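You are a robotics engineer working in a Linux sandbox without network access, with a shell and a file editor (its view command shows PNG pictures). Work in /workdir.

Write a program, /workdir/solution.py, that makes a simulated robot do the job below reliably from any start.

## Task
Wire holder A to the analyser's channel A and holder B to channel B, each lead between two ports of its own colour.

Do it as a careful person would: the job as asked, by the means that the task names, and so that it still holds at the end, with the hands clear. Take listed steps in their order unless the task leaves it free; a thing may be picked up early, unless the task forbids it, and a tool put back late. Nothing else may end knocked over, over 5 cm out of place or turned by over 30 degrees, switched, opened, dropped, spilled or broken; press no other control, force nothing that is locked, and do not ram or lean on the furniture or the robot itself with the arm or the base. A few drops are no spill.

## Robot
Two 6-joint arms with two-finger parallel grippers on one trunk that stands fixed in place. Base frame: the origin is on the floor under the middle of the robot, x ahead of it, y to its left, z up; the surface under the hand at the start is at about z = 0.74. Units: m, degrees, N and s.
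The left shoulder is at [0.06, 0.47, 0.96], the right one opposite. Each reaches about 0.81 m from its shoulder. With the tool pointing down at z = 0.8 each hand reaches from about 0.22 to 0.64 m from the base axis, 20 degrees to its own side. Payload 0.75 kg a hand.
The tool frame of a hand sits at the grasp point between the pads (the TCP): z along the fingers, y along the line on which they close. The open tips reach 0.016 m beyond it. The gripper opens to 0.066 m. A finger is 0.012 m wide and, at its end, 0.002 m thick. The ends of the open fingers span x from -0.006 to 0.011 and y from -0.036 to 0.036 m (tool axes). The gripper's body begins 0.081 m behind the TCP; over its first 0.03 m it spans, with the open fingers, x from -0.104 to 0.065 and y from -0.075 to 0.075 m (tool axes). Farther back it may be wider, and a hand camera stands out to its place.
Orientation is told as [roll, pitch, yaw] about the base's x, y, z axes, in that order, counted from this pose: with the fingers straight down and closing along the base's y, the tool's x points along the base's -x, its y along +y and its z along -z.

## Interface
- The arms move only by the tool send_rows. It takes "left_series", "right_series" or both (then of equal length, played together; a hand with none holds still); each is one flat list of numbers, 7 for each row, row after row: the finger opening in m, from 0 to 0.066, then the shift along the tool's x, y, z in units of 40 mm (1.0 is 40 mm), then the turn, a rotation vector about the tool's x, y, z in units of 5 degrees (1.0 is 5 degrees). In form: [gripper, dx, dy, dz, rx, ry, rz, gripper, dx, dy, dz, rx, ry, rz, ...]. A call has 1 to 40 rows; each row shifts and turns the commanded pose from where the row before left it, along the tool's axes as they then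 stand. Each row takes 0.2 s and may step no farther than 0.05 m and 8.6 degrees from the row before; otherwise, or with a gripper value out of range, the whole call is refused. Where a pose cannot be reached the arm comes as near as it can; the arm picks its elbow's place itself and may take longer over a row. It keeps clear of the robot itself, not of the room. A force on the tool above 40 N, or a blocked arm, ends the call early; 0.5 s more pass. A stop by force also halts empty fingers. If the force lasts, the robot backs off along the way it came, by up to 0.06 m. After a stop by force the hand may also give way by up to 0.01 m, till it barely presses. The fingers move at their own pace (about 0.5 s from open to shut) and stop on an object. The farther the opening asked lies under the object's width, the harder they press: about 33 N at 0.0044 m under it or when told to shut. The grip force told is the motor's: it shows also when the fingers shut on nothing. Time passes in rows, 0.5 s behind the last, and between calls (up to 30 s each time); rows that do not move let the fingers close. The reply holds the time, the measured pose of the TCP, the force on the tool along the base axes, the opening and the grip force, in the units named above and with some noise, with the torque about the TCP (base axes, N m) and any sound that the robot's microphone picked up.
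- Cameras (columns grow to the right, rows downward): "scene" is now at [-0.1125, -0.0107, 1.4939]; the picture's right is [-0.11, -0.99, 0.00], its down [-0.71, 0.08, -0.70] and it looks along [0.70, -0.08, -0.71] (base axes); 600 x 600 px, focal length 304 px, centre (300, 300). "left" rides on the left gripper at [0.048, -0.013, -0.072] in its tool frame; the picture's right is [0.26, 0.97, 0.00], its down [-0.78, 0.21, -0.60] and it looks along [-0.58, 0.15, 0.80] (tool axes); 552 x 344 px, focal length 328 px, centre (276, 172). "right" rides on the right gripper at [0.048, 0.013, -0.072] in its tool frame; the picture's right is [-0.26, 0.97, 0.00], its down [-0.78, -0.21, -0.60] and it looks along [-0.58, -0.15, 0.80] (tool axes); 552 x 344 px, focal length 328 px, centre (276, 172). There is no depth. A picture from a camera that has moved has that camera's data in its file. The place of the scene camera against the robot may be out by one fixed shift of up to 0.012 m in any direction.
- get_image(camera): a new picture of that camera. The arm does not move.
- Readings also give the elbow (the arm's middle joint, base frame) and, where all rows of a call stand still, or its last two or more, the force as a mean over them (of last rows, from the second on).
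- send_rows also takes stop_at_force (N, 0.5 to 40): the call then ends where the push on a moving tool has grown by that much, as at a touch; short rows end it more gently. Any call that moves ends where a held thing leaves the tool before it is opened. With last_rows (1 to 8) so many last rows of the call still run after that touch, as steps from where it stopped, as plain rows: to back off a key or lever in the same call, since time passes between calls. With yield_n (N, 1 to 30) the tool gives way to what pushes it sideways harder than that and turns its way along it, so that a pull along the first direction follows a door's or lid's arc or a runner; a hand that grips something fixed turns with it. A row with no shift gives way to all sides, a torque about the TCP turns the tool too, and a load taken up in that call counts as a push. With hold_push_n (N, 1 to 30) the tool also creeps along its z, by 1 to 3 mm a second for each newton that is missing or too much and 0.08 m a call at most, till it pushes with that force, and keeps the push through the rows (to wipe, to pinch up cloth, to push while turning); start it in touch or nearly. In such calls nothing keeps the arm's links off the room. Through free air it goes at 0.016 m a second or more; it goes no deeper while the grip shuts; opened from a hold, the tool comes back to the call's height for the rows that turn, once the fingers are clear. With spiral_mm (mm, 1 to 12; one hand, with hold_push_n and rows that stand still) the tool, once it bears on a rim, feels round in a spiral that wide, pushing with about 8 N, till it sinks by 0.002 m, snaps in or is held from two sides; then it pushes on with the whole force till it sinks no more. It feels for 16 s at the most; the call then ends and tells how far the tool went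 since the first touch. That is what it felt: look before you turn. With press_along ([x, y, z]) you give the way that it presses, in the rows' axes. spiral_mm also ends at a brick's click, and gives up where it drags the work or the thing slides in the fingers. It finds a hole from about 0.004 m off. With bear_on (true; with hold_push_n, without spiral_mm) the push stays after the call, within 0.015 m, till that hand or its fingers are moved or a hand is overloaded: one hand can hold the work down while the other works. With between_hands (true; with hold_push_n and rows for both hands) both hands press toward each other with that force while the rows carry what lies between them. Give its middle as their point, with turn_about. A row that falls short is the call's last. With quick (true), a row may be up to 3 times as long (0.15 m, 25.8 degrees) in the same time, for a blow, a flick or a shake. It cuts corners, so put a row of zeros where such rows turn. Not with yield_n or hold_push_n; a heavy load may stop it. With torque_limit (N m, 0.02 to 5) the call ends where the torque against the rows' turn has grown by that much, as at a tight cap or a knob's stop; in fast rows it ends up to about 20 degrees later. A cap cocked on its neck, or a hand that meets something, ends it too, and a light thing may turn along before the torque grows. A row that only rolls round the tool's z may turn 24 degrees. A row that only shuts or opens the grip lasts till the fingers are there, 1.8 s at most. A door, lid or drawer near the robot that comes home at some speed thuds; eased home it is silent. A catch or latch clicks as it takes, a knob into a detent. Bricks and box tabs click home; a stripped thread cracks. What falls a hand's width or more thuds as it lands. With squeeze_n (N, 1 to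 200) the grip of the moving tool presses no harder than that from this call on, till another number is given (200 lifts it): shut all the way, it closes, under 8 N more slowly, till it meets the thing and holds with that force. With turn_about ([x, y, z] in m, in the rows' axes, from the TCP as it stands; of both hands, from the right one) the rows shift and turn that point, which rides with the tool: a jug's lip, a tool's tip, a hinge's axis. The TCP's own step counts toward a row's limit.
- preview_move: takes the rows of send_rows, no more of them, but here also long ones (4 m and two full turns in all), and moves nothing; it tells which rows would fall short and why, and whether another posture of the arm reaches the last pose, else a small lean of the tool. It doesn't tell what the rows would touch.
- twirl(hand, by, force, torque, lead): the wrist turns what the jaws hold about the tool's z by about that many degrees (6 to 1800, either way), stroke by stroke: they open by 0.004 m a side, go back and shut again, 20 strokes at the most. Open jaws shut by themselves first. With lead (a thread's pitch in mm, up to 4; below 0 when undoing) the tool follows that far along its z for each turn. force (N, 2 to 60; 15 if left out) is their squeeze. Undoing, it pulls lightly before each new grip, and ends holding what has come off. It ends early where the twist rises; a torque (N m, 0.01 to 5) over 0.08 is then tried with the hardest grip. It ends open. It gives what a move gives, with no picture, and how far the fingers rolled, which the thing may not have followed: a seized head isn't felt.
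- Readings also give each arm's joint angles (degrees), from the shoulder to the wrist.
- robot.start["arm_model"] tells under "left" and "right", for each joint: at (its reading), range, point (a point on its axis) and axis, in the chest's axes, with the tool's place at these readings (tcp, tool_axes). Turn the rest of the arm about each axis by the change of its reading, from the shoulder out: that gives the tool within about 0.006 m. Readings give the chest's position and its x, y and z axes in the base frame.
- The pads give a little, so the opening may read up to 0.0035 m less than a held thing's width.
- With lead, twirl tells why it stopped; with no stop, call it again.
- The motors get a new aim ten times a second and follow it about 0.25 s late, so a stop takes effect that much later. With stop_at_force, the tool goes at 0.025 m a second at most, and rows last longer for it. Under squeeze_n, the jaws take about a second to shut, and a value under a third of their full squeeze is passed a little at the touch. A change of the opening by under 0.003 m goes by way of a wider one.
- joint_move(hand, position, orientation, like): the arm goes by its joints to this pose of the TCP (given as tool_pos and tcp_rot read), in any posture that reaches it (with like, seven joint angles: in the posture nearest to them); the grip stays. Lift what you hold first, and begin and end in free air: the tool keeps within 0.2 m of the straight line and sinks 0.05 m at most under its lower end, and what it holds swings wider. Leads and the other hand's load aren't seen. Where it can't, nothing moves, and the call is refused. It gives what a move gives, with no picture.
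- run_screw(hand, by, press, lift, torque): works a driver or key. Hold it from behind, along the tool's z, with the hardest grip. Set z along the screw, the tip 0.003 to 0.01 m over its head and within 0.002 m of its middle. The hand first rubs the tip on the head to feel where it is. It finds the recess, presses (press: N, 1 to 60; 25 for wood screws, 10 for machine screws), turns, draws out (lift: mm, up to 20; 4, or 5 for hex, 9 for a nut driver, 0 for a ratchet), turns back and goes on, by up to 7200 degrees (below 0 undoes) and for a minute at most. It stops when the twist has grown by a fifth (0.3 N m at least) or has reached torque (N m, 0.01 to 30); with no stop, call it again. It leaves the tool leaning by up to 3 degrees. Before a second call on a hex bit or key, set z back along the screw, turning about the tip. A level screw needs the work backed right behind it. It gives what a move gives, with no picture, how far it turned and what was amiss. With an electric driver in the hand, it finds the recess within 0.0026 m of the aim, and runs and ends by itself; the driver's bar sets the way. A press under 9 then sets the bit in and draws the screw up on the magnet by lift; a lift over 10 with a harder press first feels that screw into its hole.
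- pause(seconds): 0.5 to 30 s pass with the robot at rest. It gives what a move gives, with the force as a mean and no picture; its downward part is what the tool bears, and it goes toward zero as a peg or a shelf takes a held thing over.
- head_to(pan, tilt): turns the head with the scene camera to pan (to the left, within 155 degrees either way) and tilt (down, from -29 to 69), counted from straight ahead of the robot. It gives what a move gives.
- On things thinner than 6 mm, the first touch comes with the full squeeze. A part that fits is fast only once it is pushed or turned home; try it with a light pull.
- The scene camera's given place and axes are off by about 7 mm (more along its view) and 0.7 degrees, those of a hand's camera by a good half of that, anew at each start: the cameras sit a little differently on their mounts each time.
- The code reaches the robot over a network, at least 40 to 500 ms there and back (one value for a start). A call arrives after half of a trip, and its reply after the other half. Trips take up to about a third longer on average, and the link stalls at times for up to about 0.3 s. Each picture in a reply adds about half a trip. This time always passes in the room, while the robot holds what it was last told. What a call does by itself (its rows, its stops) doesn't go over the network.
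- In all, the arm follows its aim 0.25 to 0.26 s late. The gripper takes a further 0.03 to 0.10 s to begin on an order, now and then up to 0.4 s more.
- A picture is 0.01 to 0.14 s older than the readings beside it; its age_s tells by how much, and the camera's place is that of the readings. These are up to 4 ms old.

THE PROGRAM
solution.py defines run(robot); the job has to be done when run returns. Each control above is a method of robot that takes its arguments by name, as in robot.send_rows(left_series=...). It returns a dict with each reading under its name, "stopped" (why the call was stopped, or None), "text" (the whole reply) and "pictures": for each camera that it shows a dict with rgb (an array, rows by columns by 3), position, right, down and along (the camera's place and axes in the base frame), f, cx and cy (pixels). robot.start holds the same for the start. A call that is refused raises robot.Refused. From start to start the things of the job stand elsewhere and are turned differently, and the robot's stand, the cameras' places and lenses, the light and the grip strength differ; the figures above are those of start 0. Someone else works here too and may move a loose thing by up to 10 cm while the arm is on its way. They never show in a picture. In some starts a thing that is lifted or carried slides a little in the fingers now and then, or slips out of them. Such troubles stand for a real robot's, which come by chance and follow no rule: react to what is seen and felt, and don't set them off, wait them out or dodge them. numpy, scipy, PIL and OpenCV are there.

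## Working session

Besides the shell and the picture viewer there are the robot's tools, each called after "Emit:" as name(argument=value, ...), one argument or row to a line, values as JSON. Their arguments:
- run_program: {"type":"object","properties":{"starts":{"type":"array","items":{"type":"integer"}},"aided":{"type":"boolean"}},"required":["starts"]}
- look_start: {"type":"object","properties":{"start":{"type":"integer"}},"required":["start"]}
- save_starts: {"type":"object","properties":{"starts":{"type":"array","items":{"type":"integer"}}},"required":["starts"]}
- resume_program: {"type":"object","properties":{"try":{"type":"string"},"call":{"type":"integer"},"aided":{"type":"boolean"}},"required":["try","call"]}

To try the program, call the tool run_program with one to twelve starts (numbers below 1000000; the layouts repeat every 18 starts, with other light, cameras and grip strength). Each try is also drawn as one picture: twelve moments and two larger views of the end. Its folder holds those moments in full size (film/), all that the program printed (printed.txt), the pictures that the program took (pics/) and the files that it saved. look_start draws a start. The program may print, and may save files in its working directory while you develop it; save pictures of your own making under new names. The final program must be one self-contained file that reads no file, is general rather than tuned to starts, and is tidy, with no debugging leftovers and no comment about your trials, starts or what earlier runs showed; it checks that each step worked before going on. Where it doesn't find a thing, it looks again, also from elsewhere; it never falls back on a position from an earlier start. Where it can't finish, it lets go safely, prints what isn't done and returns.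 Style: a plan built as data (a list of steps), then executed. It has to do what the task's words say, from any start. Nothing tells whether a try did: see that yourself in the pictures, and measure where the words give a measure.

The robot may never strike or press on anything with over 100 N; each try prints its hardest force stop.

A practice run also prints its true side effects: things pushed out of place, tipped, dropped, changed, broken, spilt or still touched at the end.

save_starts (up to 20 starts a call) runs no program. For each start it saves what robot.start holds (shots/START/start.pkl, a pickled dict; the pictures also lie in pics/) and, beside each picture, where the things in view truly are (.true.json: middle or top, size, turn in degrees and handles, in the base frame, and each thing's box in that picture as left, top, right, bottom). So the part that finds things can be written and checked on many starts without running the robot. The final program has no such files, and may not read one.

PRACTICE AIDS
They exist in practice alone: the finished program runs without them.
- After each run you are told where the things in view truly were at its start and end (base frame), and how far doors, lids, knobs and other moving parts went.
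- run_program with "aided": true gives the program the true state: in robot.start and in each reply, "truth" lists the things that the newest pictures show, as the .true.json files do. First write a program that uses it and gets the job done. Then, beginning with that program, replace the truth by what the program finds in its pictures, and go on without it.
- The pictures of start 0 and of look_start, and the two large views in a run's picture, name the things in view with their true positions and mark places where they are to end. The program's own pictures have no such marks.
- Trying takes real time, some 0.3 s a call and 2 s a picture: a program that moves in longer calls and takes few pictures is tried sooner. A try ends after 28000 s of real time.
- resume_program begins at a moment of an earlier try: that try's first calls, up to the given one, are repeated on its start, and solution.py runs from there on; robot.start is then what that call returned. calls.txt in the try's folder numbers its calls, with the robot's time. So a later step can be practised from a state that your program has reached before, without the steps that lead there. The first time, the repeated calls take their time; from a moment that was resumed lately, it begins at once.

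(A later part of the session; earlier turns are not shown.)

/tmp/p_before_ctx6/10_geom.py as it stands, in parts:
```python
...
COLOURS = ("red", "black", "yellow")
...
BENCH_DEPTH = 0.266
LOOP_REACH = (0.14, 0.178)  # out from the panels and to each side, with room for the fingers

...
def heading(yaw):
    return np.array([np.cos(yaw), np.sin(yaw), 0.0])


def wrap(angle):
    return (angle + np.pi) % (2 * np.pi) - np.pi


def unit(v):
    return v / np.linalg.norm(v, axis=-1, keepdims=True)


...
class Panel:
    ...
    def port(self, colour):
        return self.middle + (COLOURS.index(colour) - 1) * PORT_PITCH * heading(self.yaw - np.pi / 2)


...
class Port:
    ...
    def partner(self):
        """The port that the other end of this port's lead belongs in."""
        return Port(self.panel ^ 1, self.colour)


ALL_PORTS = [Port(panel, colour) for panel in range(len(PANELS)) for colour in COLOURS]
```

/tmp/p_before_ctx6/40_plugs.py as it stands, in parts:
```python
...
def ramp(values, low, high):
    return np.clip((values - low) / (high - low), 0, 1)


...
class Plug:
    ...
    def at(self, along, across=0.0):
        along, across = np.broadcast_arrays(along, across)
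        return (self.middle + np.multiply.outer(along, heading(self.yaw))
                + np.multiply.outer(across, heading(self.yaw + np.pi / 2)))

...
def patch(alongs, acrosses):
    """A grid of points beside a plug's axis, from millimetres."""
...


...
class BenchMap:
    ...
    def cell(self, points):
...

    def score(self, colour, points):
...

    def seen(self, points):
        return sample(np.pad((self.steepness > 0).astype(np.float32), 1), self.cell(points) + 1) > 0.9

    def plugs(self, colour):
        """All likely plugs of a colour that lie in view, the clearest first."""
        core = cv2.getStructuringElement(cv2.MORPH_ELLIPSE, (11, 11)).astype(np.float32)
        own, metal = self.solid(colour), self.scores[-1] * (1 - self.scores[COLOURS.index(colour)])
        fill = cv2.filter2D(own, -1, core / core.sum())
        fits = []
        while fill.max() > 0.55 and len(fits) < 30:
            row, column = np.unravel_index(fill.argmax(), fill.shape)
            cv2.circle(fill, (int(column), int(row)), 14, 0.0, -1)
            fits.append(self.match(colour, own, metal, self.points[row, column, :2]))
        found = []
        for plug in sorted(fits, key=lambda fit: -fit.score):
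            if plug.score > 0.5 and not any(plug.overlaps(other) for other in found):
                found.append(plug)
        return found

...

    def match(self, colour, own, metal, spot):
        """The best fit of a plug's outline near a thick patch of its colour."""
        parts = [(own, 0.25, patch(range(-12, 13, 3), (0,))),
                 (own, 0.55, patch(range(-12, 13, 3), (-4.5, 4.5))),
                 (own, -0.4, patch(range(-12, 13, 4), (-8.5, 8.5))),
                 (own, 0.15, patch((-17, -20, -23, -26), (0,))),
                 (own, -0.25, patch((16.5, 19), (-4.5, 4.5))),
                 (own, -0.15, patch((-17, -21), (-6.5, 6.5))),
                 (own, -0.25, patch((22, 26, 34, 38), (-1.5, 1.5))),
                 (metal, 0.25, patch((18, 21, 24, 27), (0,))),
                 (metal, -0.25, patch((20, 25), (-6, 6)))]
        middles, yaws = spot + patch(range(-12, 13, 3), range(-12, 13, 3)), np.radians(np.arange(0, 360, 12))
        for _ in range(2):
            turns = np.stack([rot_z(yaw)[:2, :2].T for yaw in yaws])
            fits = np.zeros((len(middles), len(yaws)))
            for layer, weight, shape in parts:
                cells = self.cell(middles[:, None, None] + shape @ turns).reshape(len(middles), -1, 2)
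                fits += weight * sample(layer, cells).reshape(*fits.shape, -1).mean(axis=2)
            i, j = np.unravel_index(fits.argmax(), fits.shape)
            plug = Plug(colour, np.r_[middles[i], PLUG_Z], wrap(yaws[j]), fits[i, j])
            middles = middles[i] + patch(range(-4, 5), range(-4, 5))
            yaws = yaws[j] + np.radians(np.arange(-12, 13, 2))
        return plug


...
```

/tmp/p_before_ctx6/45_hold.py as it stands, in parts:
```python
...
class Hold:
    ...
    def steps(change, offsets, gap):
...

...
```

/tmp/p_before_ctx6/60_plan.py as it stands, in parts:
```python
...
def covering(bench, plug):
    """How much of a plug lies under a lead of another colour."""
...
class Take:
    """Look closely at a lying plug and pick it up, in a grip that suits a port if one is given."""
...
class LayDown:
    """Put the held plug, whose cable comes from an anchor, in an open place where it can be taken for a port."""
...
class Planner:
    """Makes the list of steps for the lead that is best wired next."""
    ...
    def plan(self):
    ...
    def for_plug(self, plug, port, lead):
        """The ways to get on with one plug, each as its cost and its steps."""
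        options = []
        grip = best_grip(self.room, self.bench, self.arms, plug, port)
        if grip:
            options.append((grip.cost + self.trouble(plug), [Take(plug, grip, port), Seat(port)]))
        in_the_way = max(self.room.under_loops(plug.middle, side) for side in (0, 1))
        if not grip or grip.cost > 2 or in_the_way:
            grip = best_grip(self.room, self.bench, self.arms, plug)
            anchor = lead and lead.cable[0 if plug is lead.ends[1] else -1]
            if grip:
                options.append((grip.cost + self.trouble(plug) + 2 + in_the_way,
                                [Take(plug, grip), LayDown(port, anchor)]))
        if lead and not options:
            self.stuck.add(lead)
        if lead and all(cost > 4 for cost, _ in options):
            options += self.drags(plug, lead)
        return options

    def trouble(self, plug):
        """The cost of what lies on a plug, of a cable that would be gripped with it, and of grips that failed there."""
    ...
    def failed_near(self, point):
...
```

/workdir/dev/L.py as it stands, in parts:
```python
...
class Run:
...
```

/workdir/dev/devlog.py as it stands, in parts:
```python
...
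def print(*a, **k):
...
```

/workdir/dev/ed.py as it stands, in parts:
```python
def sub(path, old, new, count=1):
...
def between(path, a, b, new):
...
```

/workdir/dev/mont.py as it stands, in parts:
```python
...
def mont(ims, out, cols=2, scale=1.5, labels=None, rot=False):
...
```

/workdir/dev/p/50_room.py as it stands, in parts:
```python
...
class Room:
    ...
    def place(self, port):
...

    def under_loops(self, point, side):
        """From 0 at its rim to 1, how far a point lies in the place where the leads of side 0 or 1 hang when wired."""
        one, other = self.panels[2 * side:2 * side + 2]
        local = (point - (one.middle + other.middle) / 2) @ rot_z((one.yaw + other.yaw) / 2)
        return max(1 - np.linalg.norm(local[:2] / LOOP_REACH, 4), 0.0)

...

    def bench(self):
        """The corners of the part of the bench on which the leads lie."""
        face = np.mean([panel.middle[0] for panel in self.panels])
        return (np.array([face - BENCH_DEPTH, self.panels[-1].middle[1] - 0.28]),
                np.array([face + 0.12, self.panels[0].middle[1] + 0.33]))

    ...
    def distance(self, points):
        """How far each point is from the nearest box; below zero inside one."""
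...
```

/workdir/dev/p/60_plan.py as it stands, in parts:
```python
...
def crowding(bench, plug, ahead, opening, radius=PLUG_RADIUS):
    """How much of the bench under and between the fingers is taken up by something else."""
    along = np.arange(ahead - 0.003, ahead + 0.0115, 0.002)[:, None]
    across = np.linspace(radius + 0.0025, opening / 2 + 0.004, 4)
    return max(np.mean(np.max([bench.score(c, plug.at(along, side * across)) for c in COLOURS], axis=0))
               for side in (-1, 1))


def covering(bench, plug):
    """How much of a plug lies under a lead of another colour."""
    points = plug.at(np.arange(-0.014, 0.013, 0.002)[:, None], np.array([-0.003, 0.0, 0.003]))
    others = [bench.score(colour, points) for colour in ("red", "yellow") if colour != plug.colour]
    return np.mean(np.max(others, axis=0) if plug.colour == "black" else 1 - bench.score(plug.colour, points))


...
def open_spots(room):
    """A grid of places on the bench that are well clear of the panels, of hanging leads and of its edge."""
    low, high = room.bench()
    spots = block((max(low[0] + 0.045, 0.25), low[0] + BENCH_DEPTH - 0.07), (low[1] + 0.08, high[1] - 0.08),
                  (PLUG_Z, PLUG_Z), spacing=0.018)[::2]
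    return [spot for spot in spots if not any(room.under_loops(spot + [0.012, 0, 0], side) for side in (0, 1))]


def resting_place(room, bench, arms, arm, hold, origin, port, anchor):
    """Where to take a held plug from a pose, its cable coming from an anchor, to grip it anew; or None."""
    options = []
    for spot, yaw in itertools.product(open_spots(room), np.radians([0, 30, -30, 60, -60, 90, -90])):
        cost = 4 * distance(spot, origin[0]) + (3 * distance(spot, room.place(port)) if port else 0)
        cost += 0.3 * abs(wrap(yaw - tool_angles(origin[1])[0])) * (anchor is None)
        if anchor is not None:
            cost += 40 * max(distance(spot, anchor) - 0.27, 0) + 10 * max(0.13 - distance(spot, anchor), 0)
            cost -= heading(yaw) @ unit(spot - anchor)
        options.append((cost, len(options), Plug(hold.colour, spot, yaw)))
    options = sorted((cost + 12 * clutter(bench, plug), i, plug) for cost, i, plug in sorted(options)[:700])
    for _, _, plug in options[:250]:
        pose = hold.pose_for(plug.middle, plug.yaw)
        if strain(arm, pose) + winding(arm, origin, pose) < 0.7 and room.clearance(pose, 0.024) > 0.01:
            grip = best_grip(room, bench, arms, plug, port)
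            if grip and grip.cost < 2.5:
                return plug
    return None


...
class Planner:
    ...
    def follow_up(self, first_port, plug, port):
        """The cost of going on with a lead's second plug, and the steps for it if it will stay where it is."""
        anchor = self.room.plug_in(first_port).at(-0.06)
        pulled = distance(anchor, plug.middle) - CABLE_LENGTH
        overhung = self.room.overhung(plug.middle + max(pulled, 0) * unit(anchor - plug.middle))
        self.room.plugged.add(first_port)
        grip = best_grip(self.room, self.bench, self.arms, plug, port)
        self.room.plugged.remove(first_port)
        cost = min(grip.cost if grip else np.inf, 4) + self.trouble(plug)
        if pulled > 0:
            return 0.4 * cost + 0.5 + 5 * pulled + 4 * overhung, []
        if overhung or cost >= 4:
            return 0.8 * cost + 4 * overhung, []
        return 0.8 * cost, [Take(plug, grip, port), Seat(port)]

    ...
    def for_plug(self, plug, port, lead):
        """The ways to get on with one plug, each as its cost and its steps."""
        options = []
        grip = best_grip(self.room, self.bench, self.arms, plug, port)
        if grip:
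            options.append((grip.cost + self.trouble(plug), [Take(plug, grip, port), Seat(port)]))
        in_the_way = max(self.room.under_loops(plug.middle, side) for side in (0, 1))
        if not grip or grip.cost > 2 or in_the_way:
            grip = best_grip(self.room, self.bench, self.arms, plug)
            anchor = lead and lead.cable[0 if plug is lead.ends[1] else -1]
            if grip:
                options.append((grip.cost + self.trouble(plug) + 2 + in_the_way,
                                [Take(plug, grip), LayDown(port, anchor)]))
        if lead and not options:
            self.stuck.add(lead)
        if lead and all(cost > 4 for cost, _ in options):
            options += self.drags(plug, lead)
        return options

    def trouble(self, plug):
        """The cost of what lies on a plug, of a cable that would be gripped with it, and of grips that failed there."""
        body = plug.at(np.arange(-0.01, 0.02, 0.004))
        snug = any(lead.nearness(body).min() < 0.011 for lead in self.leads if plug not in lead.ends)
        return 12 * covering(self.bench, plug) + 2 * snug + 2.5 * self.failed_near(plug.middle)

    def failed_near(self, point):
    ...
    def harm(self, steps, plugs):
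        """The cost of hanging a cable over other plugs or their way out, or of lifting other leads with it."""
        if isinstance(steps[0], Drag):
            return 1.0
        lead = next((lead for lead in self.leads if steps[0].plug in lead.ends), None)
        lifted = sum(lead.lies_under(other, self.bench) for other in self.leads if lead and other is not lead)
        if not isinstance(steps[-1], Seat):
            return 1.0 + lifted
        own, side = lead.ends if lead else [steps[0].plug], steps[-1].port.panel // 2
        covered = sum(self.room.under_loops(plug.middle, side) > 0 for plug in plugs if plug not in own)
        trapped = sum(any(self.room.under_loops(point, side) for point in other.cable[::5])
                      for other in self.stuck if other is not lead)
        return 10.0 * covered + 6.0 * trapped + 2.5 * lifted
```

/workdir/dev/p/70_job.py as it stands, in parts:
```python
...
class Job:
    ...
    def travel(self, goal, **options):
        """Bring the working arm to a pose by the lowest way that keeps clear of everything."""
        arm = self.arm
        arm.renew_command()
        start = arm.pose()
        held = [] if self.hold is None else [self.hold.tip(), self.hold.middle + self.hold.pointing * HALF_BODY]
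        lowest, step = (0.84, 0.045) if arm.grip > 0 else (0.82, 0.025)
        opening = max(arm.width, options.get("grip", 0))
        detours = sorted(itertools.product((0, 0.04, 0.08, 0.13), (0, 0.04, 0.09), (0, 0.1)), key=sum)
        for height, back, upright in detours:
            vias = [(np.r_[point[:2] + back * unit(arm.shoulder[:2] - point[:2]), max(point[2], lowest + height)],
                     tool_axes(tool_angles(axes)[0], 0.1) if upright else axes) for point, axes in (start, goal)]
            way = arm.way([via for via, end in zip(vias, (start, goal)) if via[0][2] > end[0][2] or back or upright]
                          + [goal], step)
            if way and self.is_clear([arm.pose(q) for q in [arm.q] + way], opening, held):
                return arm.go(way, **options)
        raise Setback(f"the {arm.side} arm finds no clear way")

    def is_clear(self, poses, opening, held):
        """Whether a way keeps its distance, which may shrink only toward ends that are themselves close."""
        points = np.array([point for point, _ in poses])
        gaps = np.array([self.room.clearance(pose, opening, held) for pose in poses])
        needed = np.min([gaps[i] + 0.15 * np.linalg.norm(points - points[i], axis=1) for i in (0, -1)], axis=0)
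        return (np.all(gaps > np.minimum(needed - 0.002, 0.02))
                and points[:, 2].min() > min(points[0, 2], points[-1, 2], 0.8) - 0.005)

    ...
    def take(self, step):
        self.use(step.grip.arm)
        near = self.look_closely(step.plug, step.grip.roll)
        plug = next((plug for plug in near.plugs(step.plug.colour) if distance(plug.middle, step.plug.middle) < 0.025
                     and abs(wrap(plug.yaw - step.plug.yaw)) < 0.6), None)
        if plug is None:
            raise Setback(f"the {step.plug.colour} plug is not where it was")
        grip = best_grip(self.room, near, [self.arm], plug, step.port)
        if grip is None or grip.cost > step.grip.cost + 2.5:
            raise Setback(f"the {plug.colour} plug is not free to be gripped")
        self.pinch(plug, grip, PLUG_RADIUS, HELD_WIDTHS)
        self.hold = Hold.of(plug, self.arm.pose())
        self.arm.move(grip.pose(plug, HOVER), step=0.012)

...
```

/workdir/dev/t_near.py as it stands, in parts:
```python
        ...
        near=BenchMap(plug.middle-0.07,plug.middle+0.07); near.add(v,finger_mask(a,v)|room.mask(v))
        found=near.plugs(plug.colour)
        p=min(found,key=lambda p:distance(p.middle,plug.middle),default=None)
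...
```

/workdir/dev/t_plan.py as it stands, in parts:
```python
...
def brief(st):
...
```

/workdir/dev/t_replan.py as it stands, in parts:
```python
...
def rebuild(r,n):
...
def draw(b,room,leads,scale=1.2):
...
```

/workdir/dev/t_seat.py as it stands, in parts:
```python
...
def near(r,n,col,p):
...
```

View /tmp/a.png

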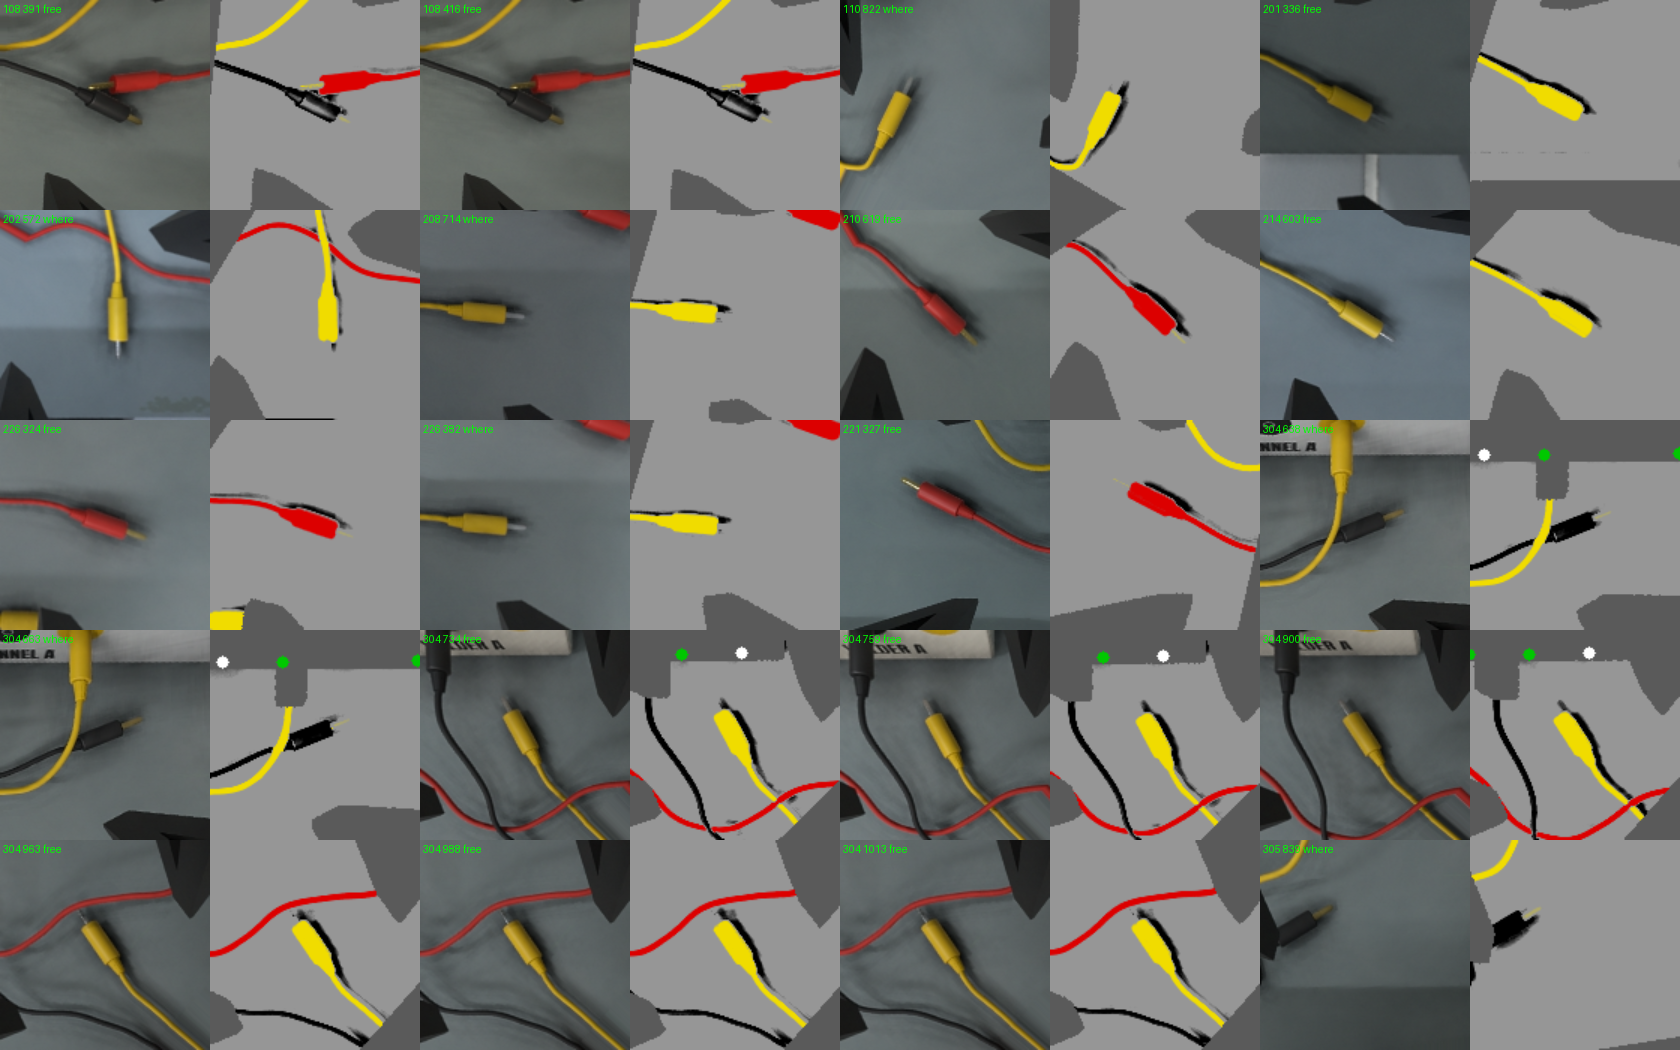

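```bash
cd /workdir/dev; cp -r p /tmp/p_019; grep -n "under_loops\|overhung\|LOOP_REACH" p/*.py
python3 - <<'E'
from ed import *
# shadows
sub('p/60_plan.py','''    """How much of the bench under and between the fingers is taken up by something else."""
    along = np.arange(ahead - 0.003, ahead + 0.0115, 0.002)[:, None]
    across = np.linspace(radius + 0.0025, opening / 2 + 0.004, 4)
    return max(np.mean(np.max([bench.score(c, plug.at(along, side * across)) for c in COLOURS], axis=0))
               for side in (-1, 1))
''','''    """How much of the bench under and between the fingers is taken up by something else."""
    along = np.arange(ahead - 0.003, ahead + 0.0115, 0.002)[:, None]
    across = np.linspace(radius + 0.0025, opening / 2 + 0.004, 4)
    weights = {"red": 1.0, "yellow": 1.0, "black": ramp(across - radius, 0.003, 0.009)}  # its shadow looks black too
    return max(np.mean(np.max([weights[c] * bench.score(c, plug.at(along, side * across)) for c in COLOURS], axis=0))
               for side in (-1, 1))
''')
sub('p/60_plan.py','''    others = [bench.score(colour, points) for colour in ("red", "yellow") if colour != plug.colour]
    return np.mean(np.max(others, axis=0) if plug.colour == "black" else 1 - bench.score(plug.colour, points))
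''','''    return np.mean(bench.other(plug.colour, points) if plug.colour == "black" else 1 - bench.score(plug.colour, points))
''')
sub('p/40_plugs.py','''    def seen(self, points):''','''    def other(self, colour, points):
        """How much points look like a bright lead of another colour."""
        return np.max([self.score(other, points) for other in ("red", "yellow") if other != colour], axis=0)

    def seen(self, points):''')
sub('p/60_plan.py','''        return 12 * covering(self.bench, plug) + 2 * snug + 2.5 * self.failed_near(plug.middle)
''','''        on_pin = self.bench.other(plug.colour, plug.at(*patch(range(16, 29, 2), (-5, 5)).T)).mean()
        return 12 * covering(self.bench, plug) + 8 * on_pin + 2 * snug + 2.5 * self.failed_near(plug.middle)
''')
# direction prior
sub('p/40_plugs.py','''    def plugs(self, colour):
        """All likely plugs of a colour that lie in view, the clearest first."""
''','''    def plugs(self, colour, likely_yaw=None):
        """All likely plugs of a colour that lie in view, the clearest first."""
''')
sub('p/40_plugs.py',"self.points[row, column, :2]))","self.points[row, column, :2], likely_yaw))")
sub('p/40_plugs.py','''    def match(self, colour, own, metal, spot):
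        """The best fit of a plug's outline near a thick patch of its colour."""
''','''    def match(self, colour, own, metal, spot, likely_yaw):
        """The best fit of a plug's outline near a thick patch of its colour; a likely yaw settles which end is which."""
''')
sub('p/40_plugs.py','''            fits = np.zeros((len(middles), len(yaws)))
''','''            fits = np.zeros((len(middles), len(yaws)))
            if likely_yaw is not None:
                fits -= 0.2 * (np.cos(yaws - likely_yaw) < 0)
''')
sub('p/70_job.py','''        plug = next((plug for plug in near.plugs(step.plug.colour) if distance(plug.middle, step.plug.middle) < 0.025
                     and abs(wrap(plug.yaw - step.plug.yaw)) < 0.6), None)
''','''        plug = next((plug for plug in near.plugs(step.plug.colour, step.plug.yaw)
                     if distance(plug.middle, step.plug.middle) < 0.025 and abs(wrap(plug.yaw - step.plug.yaw)) < 0.6),
                    None)
''')
# loops by colour
sub('p/10_geom.py','LOOP_REACH = (0.14, 0.178)','LOOP_REACH = (0.14, 0.14)')
between('p/50_room.py','    def under_loops(','    def bench(','''    def under_loops(self, point, ports=ALL_PORTS):
        """From 0 at its rim to 1, how far a point lies in the place where the leads of these ports hang when wired."""
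        offsets = [(point - (self.place(port) + self.place(port.partner())) / 2)[:2] / LOOP_REACH for port in ports]
        return 1 - min([1.0] + [(x ** 4 + y ** 4) ** 0.25 for x, y in offsets])

    def hemmed_in(self, point, port):
        """Whether the lead of a port, once wired, hangs over a point or has a plug close beside it."""
        return (self.under_loops(point, [port]) > 0
                or min(distance(point, self.place(end)) for end in (port, port.partner())) < 0.085)

''')
sub('p/60_plan.py',"if not any(room.under_loops(spot + [0.012, 0, 0], side) for side in (0, 1))]","if not room.under_loops(spot + [0.012, 0, 0])]")
sub('p/60_plan.py',"""        overhung = self.room.overhung(plug.middle + max(pulled, 0) * unit(anchor - plug.middle))
""","""        place = plug.middle + max(pulled, 0) * unit(anchor - plug.middle)
        overhung = self.room.under_loops(place, self.room.plugged) > 0
""")
sub('p/60_plan.py',"in_the_way = max(self.room.under_loops(plug.middle, side) for side in (0, 1))\n        if not grip or grip.cost > 2 or in_the_way:",
 "in_the_way = self.room.under_loops(plug.middle)\n        if not grip or grip.cost > 2 or in_the_way:")
sub('p/60_plan.py','''        own, side = lead.ends if lead else [steps[0].plug], steps[-1].port.panel // 2
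        covered = sum(self.room.under_loops(plug.middle, side) > 0 for plug in plugs if plug not in own)
        trapped = sum(any(self.room.under_loops(point, side) for point in other.cable[::5])
''','''        own, port = lead.ends if lead else [steps[0].plug], steps[-1].port
        covered = sum(self.room.hemmed_in(plug.middle, port) for plug in plugs if plug not in own)
        trapped = sum(any(self.room.under_loops(point, [port]) for point in other.cable[::5])
''')
# lay-down
sub('p/60_plan.py',"""            cost += 40 * max(distance(spot, anchor) - 0.27, 0) + 10 * max(0.13 - distance(spot, anchor), 0)
            cost -= heading(yaw) @ unit(spot - anchor)
""","""            span = distance(spot, anchor)  # a cable that is pushed together throws a loop
            cost += 40 * max(span - 0.27, 0) + 30 * max(0.2 - span, 0) - heading(yaw) @ unit(spot - anchor)
""")
# travel
sub('p/70_job.py',"        for height, back, upright in detours:","        for ample, (height, back, upright) in itertools.product((0.02, 0.006), detours):")
sub('p/70_job.py',"[arm.q] + way], opening, held):","[arm.q] + way], opening, held, ample):")
sub('p/70_job.py',"def is_clear(self, poses, opening, held):","def is_clear(self, poses, opening, held, ample):")
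sub('p/70_job.py',"Whether a way keeps its distance, which","Whether a way keeps an ample distance, which")
sub('p/70_job.py',"np.minimum(needed - 0.002, 0.02))","np.minimum(needed - 0.002, ample))")
E
awk 'length>120' p/*.py; sed -i 's/found=near.plugs(plug.colour)/found=near.plugs(plug.colour,plug.yaw)/' t_near.py; python3 t_near.py $(grep -l "plug is not" ../runs/01[6-9]*/out.txt | cut -d/ -f3); python3 t_replan.py 019_start300 513 648 704 | cut -c1-200;  python3 t_replan.py 019_start304 117 210 | cut -c1-200
```

```text
p/10_geom.py:33:LOOP_REACH = (0.14, 0.178)  # out from the panels and to each side, with room for the fingers
p/50_room.py:41:    def under_loops(self, point, side):
p/50_room.py:45:        return max(1 - np.linalg.norm(local[:2] / LOOP_REACH, 4), 0.0)
p/50_room.py:47:    def overhung(self, point, own=None):
p/50_room.py:49:        return any(self.under_loops(point, port.panel // 2) for port in self.plugged if port != own)
p/60_plan.py:121:    return [spot for spot in spots if not any(room.under_loops(spot + [0.012, 0, 0], side) for side in (0, 1))]
p/60_plan.py:240:        overhung = self.room.overhung(plug.middle + max(pulled, 0) * unit(anchor - plug.middle))
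p/60_plan.py:246:            return 0.4 * cost + 0.5 + 5 * pulled + 4 * overhung, []
p/60_plan.py:247:        if overhung or cost >= 4:
p/60_plan.py:248:            return 0.8 * cost + 4 * overhung, []
p/60_plan.py:275:        in_the_way = max(self.room.under_loops(plug.middle, side) for side in (0, 1))
p/60_plan.py:335:        covered = sum(self.room.under_loops(plug.middle, side) > 0 for plug in plugs if plug not in own)
p/60_plan.py:336:        trapped = sum(any(self.room.under_loops(point, side) for point in other.cable[::5])
        """The best fit of a plug's outline near a thick patch of its colour; a likely yaw settles which end is which."""
108 391 free black plan c 2.1 found 3mm -4deg s0.99 c3.9 crowd 0.41
108 416 free black plan c 1.6 found 4mm -4deg s0.99 c3.6 crowd 0.38
110 822 where yellow plan c 2.5 found 35mm -10deg s0.95 c0.5 crowd 0.03
201 336 free yellow plan c 1.1 found 11mm -28deg s0.95 c0.7 crowd 0.07
202 572 where yellow plan c 2.3 found 9mm -44deg s1.14 c0.0 crowd 0.00
208 714 where yellow plan c 0.6 found 28mm -4deg s1.12 c0.2 crowd 0.00
210 619 free red plan c 1.6 found 1mm -2deg s1.20 c0.7 crowd 0.08
214 603 free yellow plan c 3.0 found 4mm -6deg s1.11 c1.5 crowd 0.09
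226 324 free red plan c 0.8 found 0mm 0deg s1.20 c0.2 crowd 0.03
226 382 where yellow plan c 0.7 found 27mm -4deg s1.15 c0.2 crowd 0.00
221 327 free red plan c 0.4 found 17mm -30deg s1.20 c0.4 crowd 0.02
304 638 where black plan c 3.9 found 1mm 0deg s1.06 c3.5 crowd 0.00
304 663 where black plan c 3.7 found 1mm 2deg s1.06 c3.5 crowd 0.03
304 734 free yellow plan c 0.9 found 2mm -4deg s1.00 c0.7 crowd 0.09
304 759 free yellow plan c 1.3 found 2mm -4deg s1.00 c0.6 crowd 0.07
304 900 free yellow plan c 0.9 found 1mm 2deg s1.03 c0.5 crowd 0.06
304 963 free yellow plan c 1.3 found 2mm 0deg s1.01 c0.7 crowd 0.08
304 988 free yellow plan c 0.9 found 1mm 2deg s1.01 c0.8 crowd 0.09
304 1013 free yellow plan c 1.2 found 4mm 2deg s1.00 c0.8 crowd 0.09
305 839 where black plan c 0.4 found 43mm -52deg s0.79 c0.0 crowd 0.00
red [('1.19', [[0.33, -0.18], [0.31, -0.5]])] []
black [('1.08', [[0.38, -0.06], [0.34, -0.39]])] []
yellow [('1.05', [[0.22, -0.04], [0.23, -0.36]])] []
  4.2+1 T(r r 0.33,-0.18 t18 r8 c0.2) L
  4.3+1 T(r b 0.38,-0.06 t11 r-8 c0.3) L
  5.2+1 T(r b 0.34,-0.39 t18 r0 c1.2) L
  0.3+10 T(r r 0.31,-0.50 t18 r0 c0.1) S3 T(r r 0.33,-0.18 t18 r8 c0.2) S2
  1.3+10 T(r r 0.33,-0.18 t18 r8 c0.2) S2
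  1.5+10 T(r b 0.38,-0.06 t18 r-8 c0.5) S2 T(r b 0.34,-0.39 t18 r0 c1.3) S3
  1.7+10 T(r b 0.34,-0.39 t18 r0 c1.3) S3 T(r b 0.38,-0.06 t18 r-8 c0.5) S2
red [] [[0.29, -0.5]]
black [] []
yellow [('0.98', [[0.22, -0.04], [0.23, -0.37]])] []
  5.2+0 T(r r 0.29,-0.50 t18 r0 c0.2) S3
  10.2+0 T(r y 0.22,-0.04 t18 r21 c1.1) S2
  9.6+1 D(y 0.23,-0.32->0.30,-0.26)
  9.6+1 D(y 0.23,-0.28->0.30,-0.21)
  9.7+1 D(y 0.23,-0.30->0.30,-0.24)
  9.8+1 D(y 0.24,-0.27->0.30,-0.19)
  9.9+1 D(y 0.24,-0.25->0.30,-0.15)
red [] [[0.29, -0.5]]
black [] []
yellow [('0.64', [2, [0.23, -0.36]])] []
  5.2+0 T(r r 0.29,-0.50 t18 r0 c0.2) S3
  5.1+1 D(y 0.24,-0.28->0.30,-0.22)
  5.3+1 D(y 0.25,-0.27->0.37,-0.45)
  5.3+1 D(y 0.23,-0.30->0.27,-0.15)
  5.3+1 D(y 0.27,-0.26->0.37,-0.47)
  5.5+1 D(y 0.28,-0.24->0.30,-0.17)
  5.6+1 D(y 0.32,-0.20->0.32,-0.03)
red [('1.20', [[0.39, -0.12], [0.39, -0.44]]), ('1.18', [[0.39, 0.01], [0.41, 0.33]])] []
black [('1.08', [[0.51, -0.22], [0.52, -0.55]]), ('1.09', [[0.44, 0.18], [0.52, -0.14]])] []
yellow [('1.10', [[0.49, 0.24], [0.46, -0.08]]), ('1.02', [[0.34, -0.27], [0.35, -0.6]])] []
  2.0+0 T(r b 0.52,-0.55 t11 r8 c0.3) S3 T(r b 0.51,-0.22 t26 r-21 c2.1) S2
  2.8+0 T(r b 0.51,-0.22 t26 r-21 c2.1) S2
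  4.6+1 T(r y 0.46,-0.08 t11 r8 c0.4) L
  4.0+2 T(l b 0.44,0.18 t18 r0 c0.0) L
  5.1+2 T(r b 0.52,-0.14 t18 r21 c1.1) L
  6.5+1 T(r b 0.51,-0.22 t26 r-21 c2.0) L
  0.4+10 T(r y 0.35,-0.60 t18 r0 c0.2) S3 T(r y 0.34,-0.27 t18 r8 c0.2) S2
red [('1.19', [[0.39, 0.01], [0.4, 0.33]]), ('1.17', [[0.39, -0.11], [0.39, -0.44]])] []
black [('1.12', [[0.44, 0.18], [0.52, -0.14]])] []
yellow [('1.13', [[0.49, 0.24], [0.46, -0.08]]), ('1.00', [[0.34, -0.27], [0.35, -0.6]])] []
  0.4+0 T(r y 0.35,-0.60 t18 r0 c0.2) S3 T(r y 0.34,-0.27 t18 r0 c0.1) S2
  1.0+0 T(r y 0.34,-0.27 t18 r0 c0.1) S2
  4.5+1 T(r y 0.46,-0.08 t11 r8 c0.4) L
  4.0+2 T(l b 0.44,0.18 t18 r0 c0.0) L
  5.1+2 T(r b 0.52,-0.14 t18 r21 c1.1) L
  0.2+10 T(r r 0.39,-0.11 t18 r0 c0.0) S2 T(r r 0.39,-0.44 t18 r0 c0.1) S3
  0.7+10 T(r r 0.39,-0.44 t18 r0 c0.1) S3
```

```bash
cd /workdir/dev; python3 - <<'E'
from ed import *
sub('p/40_plugs.py','''"""The best fit of a plug's outline near a thick patch of its colour; a likely yaw settles which end is which."""''','''"""The best fit of a plug's outline near a thick patch of its colour; a likely yaw tells its ends apart."""''')
sub('p/60_plan.py','''        in_the_way = self.room.under_loops(plug.middle)
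        if not grip or grip.cost > 2 or in_the_way:
''','''        others = set(ALL_PORTS) - self.room.plugged - {port, port.partner()}
        in_the_way = sum(self.room.hemmed_in(plug.middle, other) for other in others) / 2
        if not grip or grip.cost > 2 or in_the_way:
''')
sub('p/60_plan.py','''                options.append((grip.cost + self.trouble(plug) + 2 + in_the_way,
                                [Take(plug, grip), LayDown(port, anchor)]))
''','''                cost = grip.cost + self.trouble(plug) + 2.5 + self.room.under_loops(plug.middle) - 0.5 * in_the_way
                options.append((cost, [Take(plug, grip), LayDown(port, anchor)]))
''')
E
cat > t_lay.py <<'E'
from L import *
from t_replan import rebuild,draw
from t_plan import brief
import re
ims=[];labs=[]
for path in sys.argv[1:]:
    r=Run(path)
    for l in open(f'/workdir/runs/{path}/out.txt'):
        m=re.match(r'\[(\d+) \d+s\] PLAN .*(LayDown\(.*\))',l)
        if not m: continue
        n=int(m.group(1)); room,b=rebuild(r,n); P=Planner(room,b,list(r.arms.values()),[]); t=time.process_time(); st=P.plan(); t=time.process_time()-t
        im=draw(b,room,[],1)[::-1,::-1].copy()
        if st and isinstance(st[-1],LayDown):
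            p=st[-1].place; cv2.arrowedLine(im,*[tuple(int(x) for x in b.cell(p.at(a))) for a in (-0.024,0.03)],(0,0,255),2)
            print(path[-3:],n,brief(st[0]),'->',p.middle[:2].round(2),round(np.degrees(p.yaw)),'span %.2f'%distance(p.middle,st[-1].anchor) if st[-1].anchor is not None else '','was',m.group(2),'%.1fs'%t,flush=True)
        else: print(path[-3:],n,*[brief(s) for s in st],'was',m.group(2),flush=True)
        if st and hasattr(st[0],'plug'): cv2.circle(im,tuple(int(x) for x in b.cell(st[0].plug.middle)),22,(0,0,255),2)
        ims.append(cv2.resize(im[::-1,::-1][110:],(600,140),interpolation=cv2.INTER_AREA)); labs.append(f'{path[-3:]} {n}')
mont(ims,'/tmp/a.png',3,1.0,labs)
E
rm -f /tmp/a.png; grep -c "PLAN.*LayDown" ../runs/01[789]*/out.txt | grep -v ":0" | wc -l; timeout 550 python3 t_lay.py $(grep -l "PLAN.*LayDown" ../runs/01[89]*/out.txt | cut -d/ -f3)
```

```text
25
210 87 T(l r 0.26,0.02 t18 r0 c0.1) S1 T(l r 0.27,0.34 t18 r0 c0.1) S0 was LayDown([0.302 0.081] yaw-90)
210 389 T(r r 0.33,-0.17 t18 r8 c0.2) -> [ 0.28 -0.22] 0 span 0.26 was LayDown([ 0.285 -0.345] yaw90) 2.8s
213 81 T(r b 0.38,-0.10 t18 r8 c0.2) -> [ 0.3  -0.07] -90 span 0.26 was LayDown([ 0.304 -0.07 ] yaw-90) 5.6s
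213 386 T(r y 0.39,-0.35 t26 r-8 c0.6) -> [ 0.3  -0.39] 90 span 0.27 was LayDown([ 0.304 -0.389] yaw90) 4.2s
214 347 T(r y 0.46,-0.09 t11 r8 c0.4) -> [ 0.41 -0.06] -90 span 0.28 was LayDown([ 0.408 -0.057] yaw-90) 4.3s
215 87 T(l y 0.42,0.29 t18 r-15 c0.6) -> [0.3  0.19] 90 span 0.24 was LayDown([ 0.303 -0.167] yaw90) 9.4s
215 397 T(l y 0.42,0.29 t18 r-15 c0.6) -> [0.3  0.19] 90 span 0.24 was LayDown([0.303 0.188] yaw90) 5.3s
216 339 T(r b 0.44,-0.22 t26 r-15 c1.3) -> [ 0.36 -0.31] 90 span 0.26 was LayDown([ 0.44  -0.487] yaw-90) 4.4s
216 377 T(r r 0.47,-0.41 t18 r15 c0.8) -> [ 0.36 -0.31] -90 span 0.21 was LayDown([ 0.356 -0.309] yaw-90) 2.3s
217 84 T(r r 0.47,-0.40 t11 r8 c0.3) S3 T(r r 0.49,-0.07 t18 r-33 c3.5) S2 was LayDown([0.363 0.191] yaw90)
217 124 T(r r 0.47,-0.40 t11 r8 c0.3) S3 T(r r 0.49,-0.07 t18 r-33 c3.5) S2 was LayDown([ 0.313 -0.395] yaw-90)
217 430 T(l y 0.44,0.05 t18 r8 c0.2) -> [0.33 0.16] -90 span 0.26 was LayDown([ 0.413 -0.093] yaw-90) 1.9s
226 78 T(r r 0.33,-0.65 t11 r-8 c0.7) S3 T(r r 0.40,-0.33 t26 r0 c1.2) S2 was LayDown([0.301 0.088] yaw90)
226 118 T(l r 0.30,0.27 t18 r0 c0.0) S0 T(r r 0.42,-0.04 t18 r15 c0.6) S1 was LayDown([0.267 0.035] yaw-90)
226 159 T(l r 0.30,0.27 t11 r0 c0.1) S0 T(l r 0.27,0.03 t26 r0 c0.7) S1 was LayDown([ 0.301 -0.391] yaw90)
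221 399 T(l y 0.39,-0.01 t18 r0 c0.0) -> [0.35 0.05] -60 span 0.27 was LayDown([0.353 0.048] yaw-60) 2.3s
221 670 T(l y 0.35,0.02 t18 r0 c0.3) -> [ 0.35 -0.08] -90 span 0.21 was LayDown([ 0.353 -0.041] yaw-90) 1.5s
300 101 T(l r 0.26,0.01 t18 r0 c0.1) S1 T(l r 0.27,0.34 t18 r0 c0.1) S0 was LayDown([0.302 0.079] yaw-90)
300 513 T(r r 0.33,-0.18 t18 r8 c0.2) -> [ 0.28 -0.22] 0 span 0.26 was LayDown([ 0.285 -0.348] yaw90) 2.1s
302 439 T(r r 0.41,-0.10 t5 r-21 c2.0) -> [ 0.37 -0.04] 90 span 0.26 was LayDown([ 0.373 -0.063] yaw90) 4.0s
303 110 T(r b 0.38,-0.10 t18 r8 c0.2) -> [ 0.3  -0.07] -90 span 0.27 was LayDown([ 0.304 -0.07 ] yaw-90) 4.3s
303 419 T(r y 0.39,-0.35 t26 r-8 c0.6) -> [ 0.3  -0.39] 90 span 0.27 was LayDown([ 0.304 -0.39 ] yaw90) 4.3s
304 731 T(l y 0.51,0.11 t18 r0 c0.1) -> [0.39 0.13] 90 span 0.26 was LayDown([0.393 0.127] yaw90) 1.5s
304 754 T(l y 0.51,0.11 t18 r0 c0.1) -> [0.39 0.13] 90 span 0.26 was LayDown([0.393 0.127] yaw90) 1.6s
304 779 T(l y 0.51,0.11 t18 r0 c0.0) -> [0.39 0.13] 90 span 0.26 was LayDown([ 0.444 -0.122] yaw-90) 1.8s
305 113 T(l y 0.42,0.28 t18 r-15 c0.6) -> [0.3  0.19] 90 span 0.24 was LayDown([ 0.303 -0.167] yaw90) 4.8s
305 424 T(l y 0.42,0.29 t18 r-15 c0.6) -> [0.3  0.19] 90 span 0.24 was LayDown([0.303 0.188] yaw90) 4.4s
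305 465 T(l b 0.33,0.36 t18 r0 c0.1) S0 T(l b 0.43,0.05 t18 r27 c2.0) S1 was LayDown([0.268 0.099] yaw-90)
305 654 T(l y 0.43,-0.04 t18 r33 c2.7) -> [ 0.37 -0.04] -90 span 0.25 was LayDown([ 0.375 -0.043] yaw-90) 5.3s
306 379 T(r b 0.43,-0.22 t26 r-15 c1.4) -> [ 0.35 -0.29] 90 span 0.28 was LayDown([ 0.355 -0.31 ] yaw90) 6.1s
307 119 T(r r 0.47,-0.39 t11 r8 c0.3) S3 T(r r 0.48,-0.07 t18 r-33 c3.4) S2 was LayDown([0.363 0.196] yaw90)
307 161 T(r r 0.47,-0.39 t11 r8 c0.3) S3 T(r r 0.48,-0.07 t18 r-27 c3.3) S2 was LayDown([ 0.312 -0.39 ] yaw-90)
307 486 T(r b 0.44,-0.08 t11 r8 c0.3) -> [ 0.4  -0.09] -90 span 0.26 was LayDown([ 0.396 -0.071] yaw-90) 2.3s
308 379 T(r y 0.43,-0.66 t18 r0 c0.1) S3 T(r y 0.45,-0.34 t18 r0 c0.1) S2 was LayDown([ 0.411 -0.3  ] yaw90)
```

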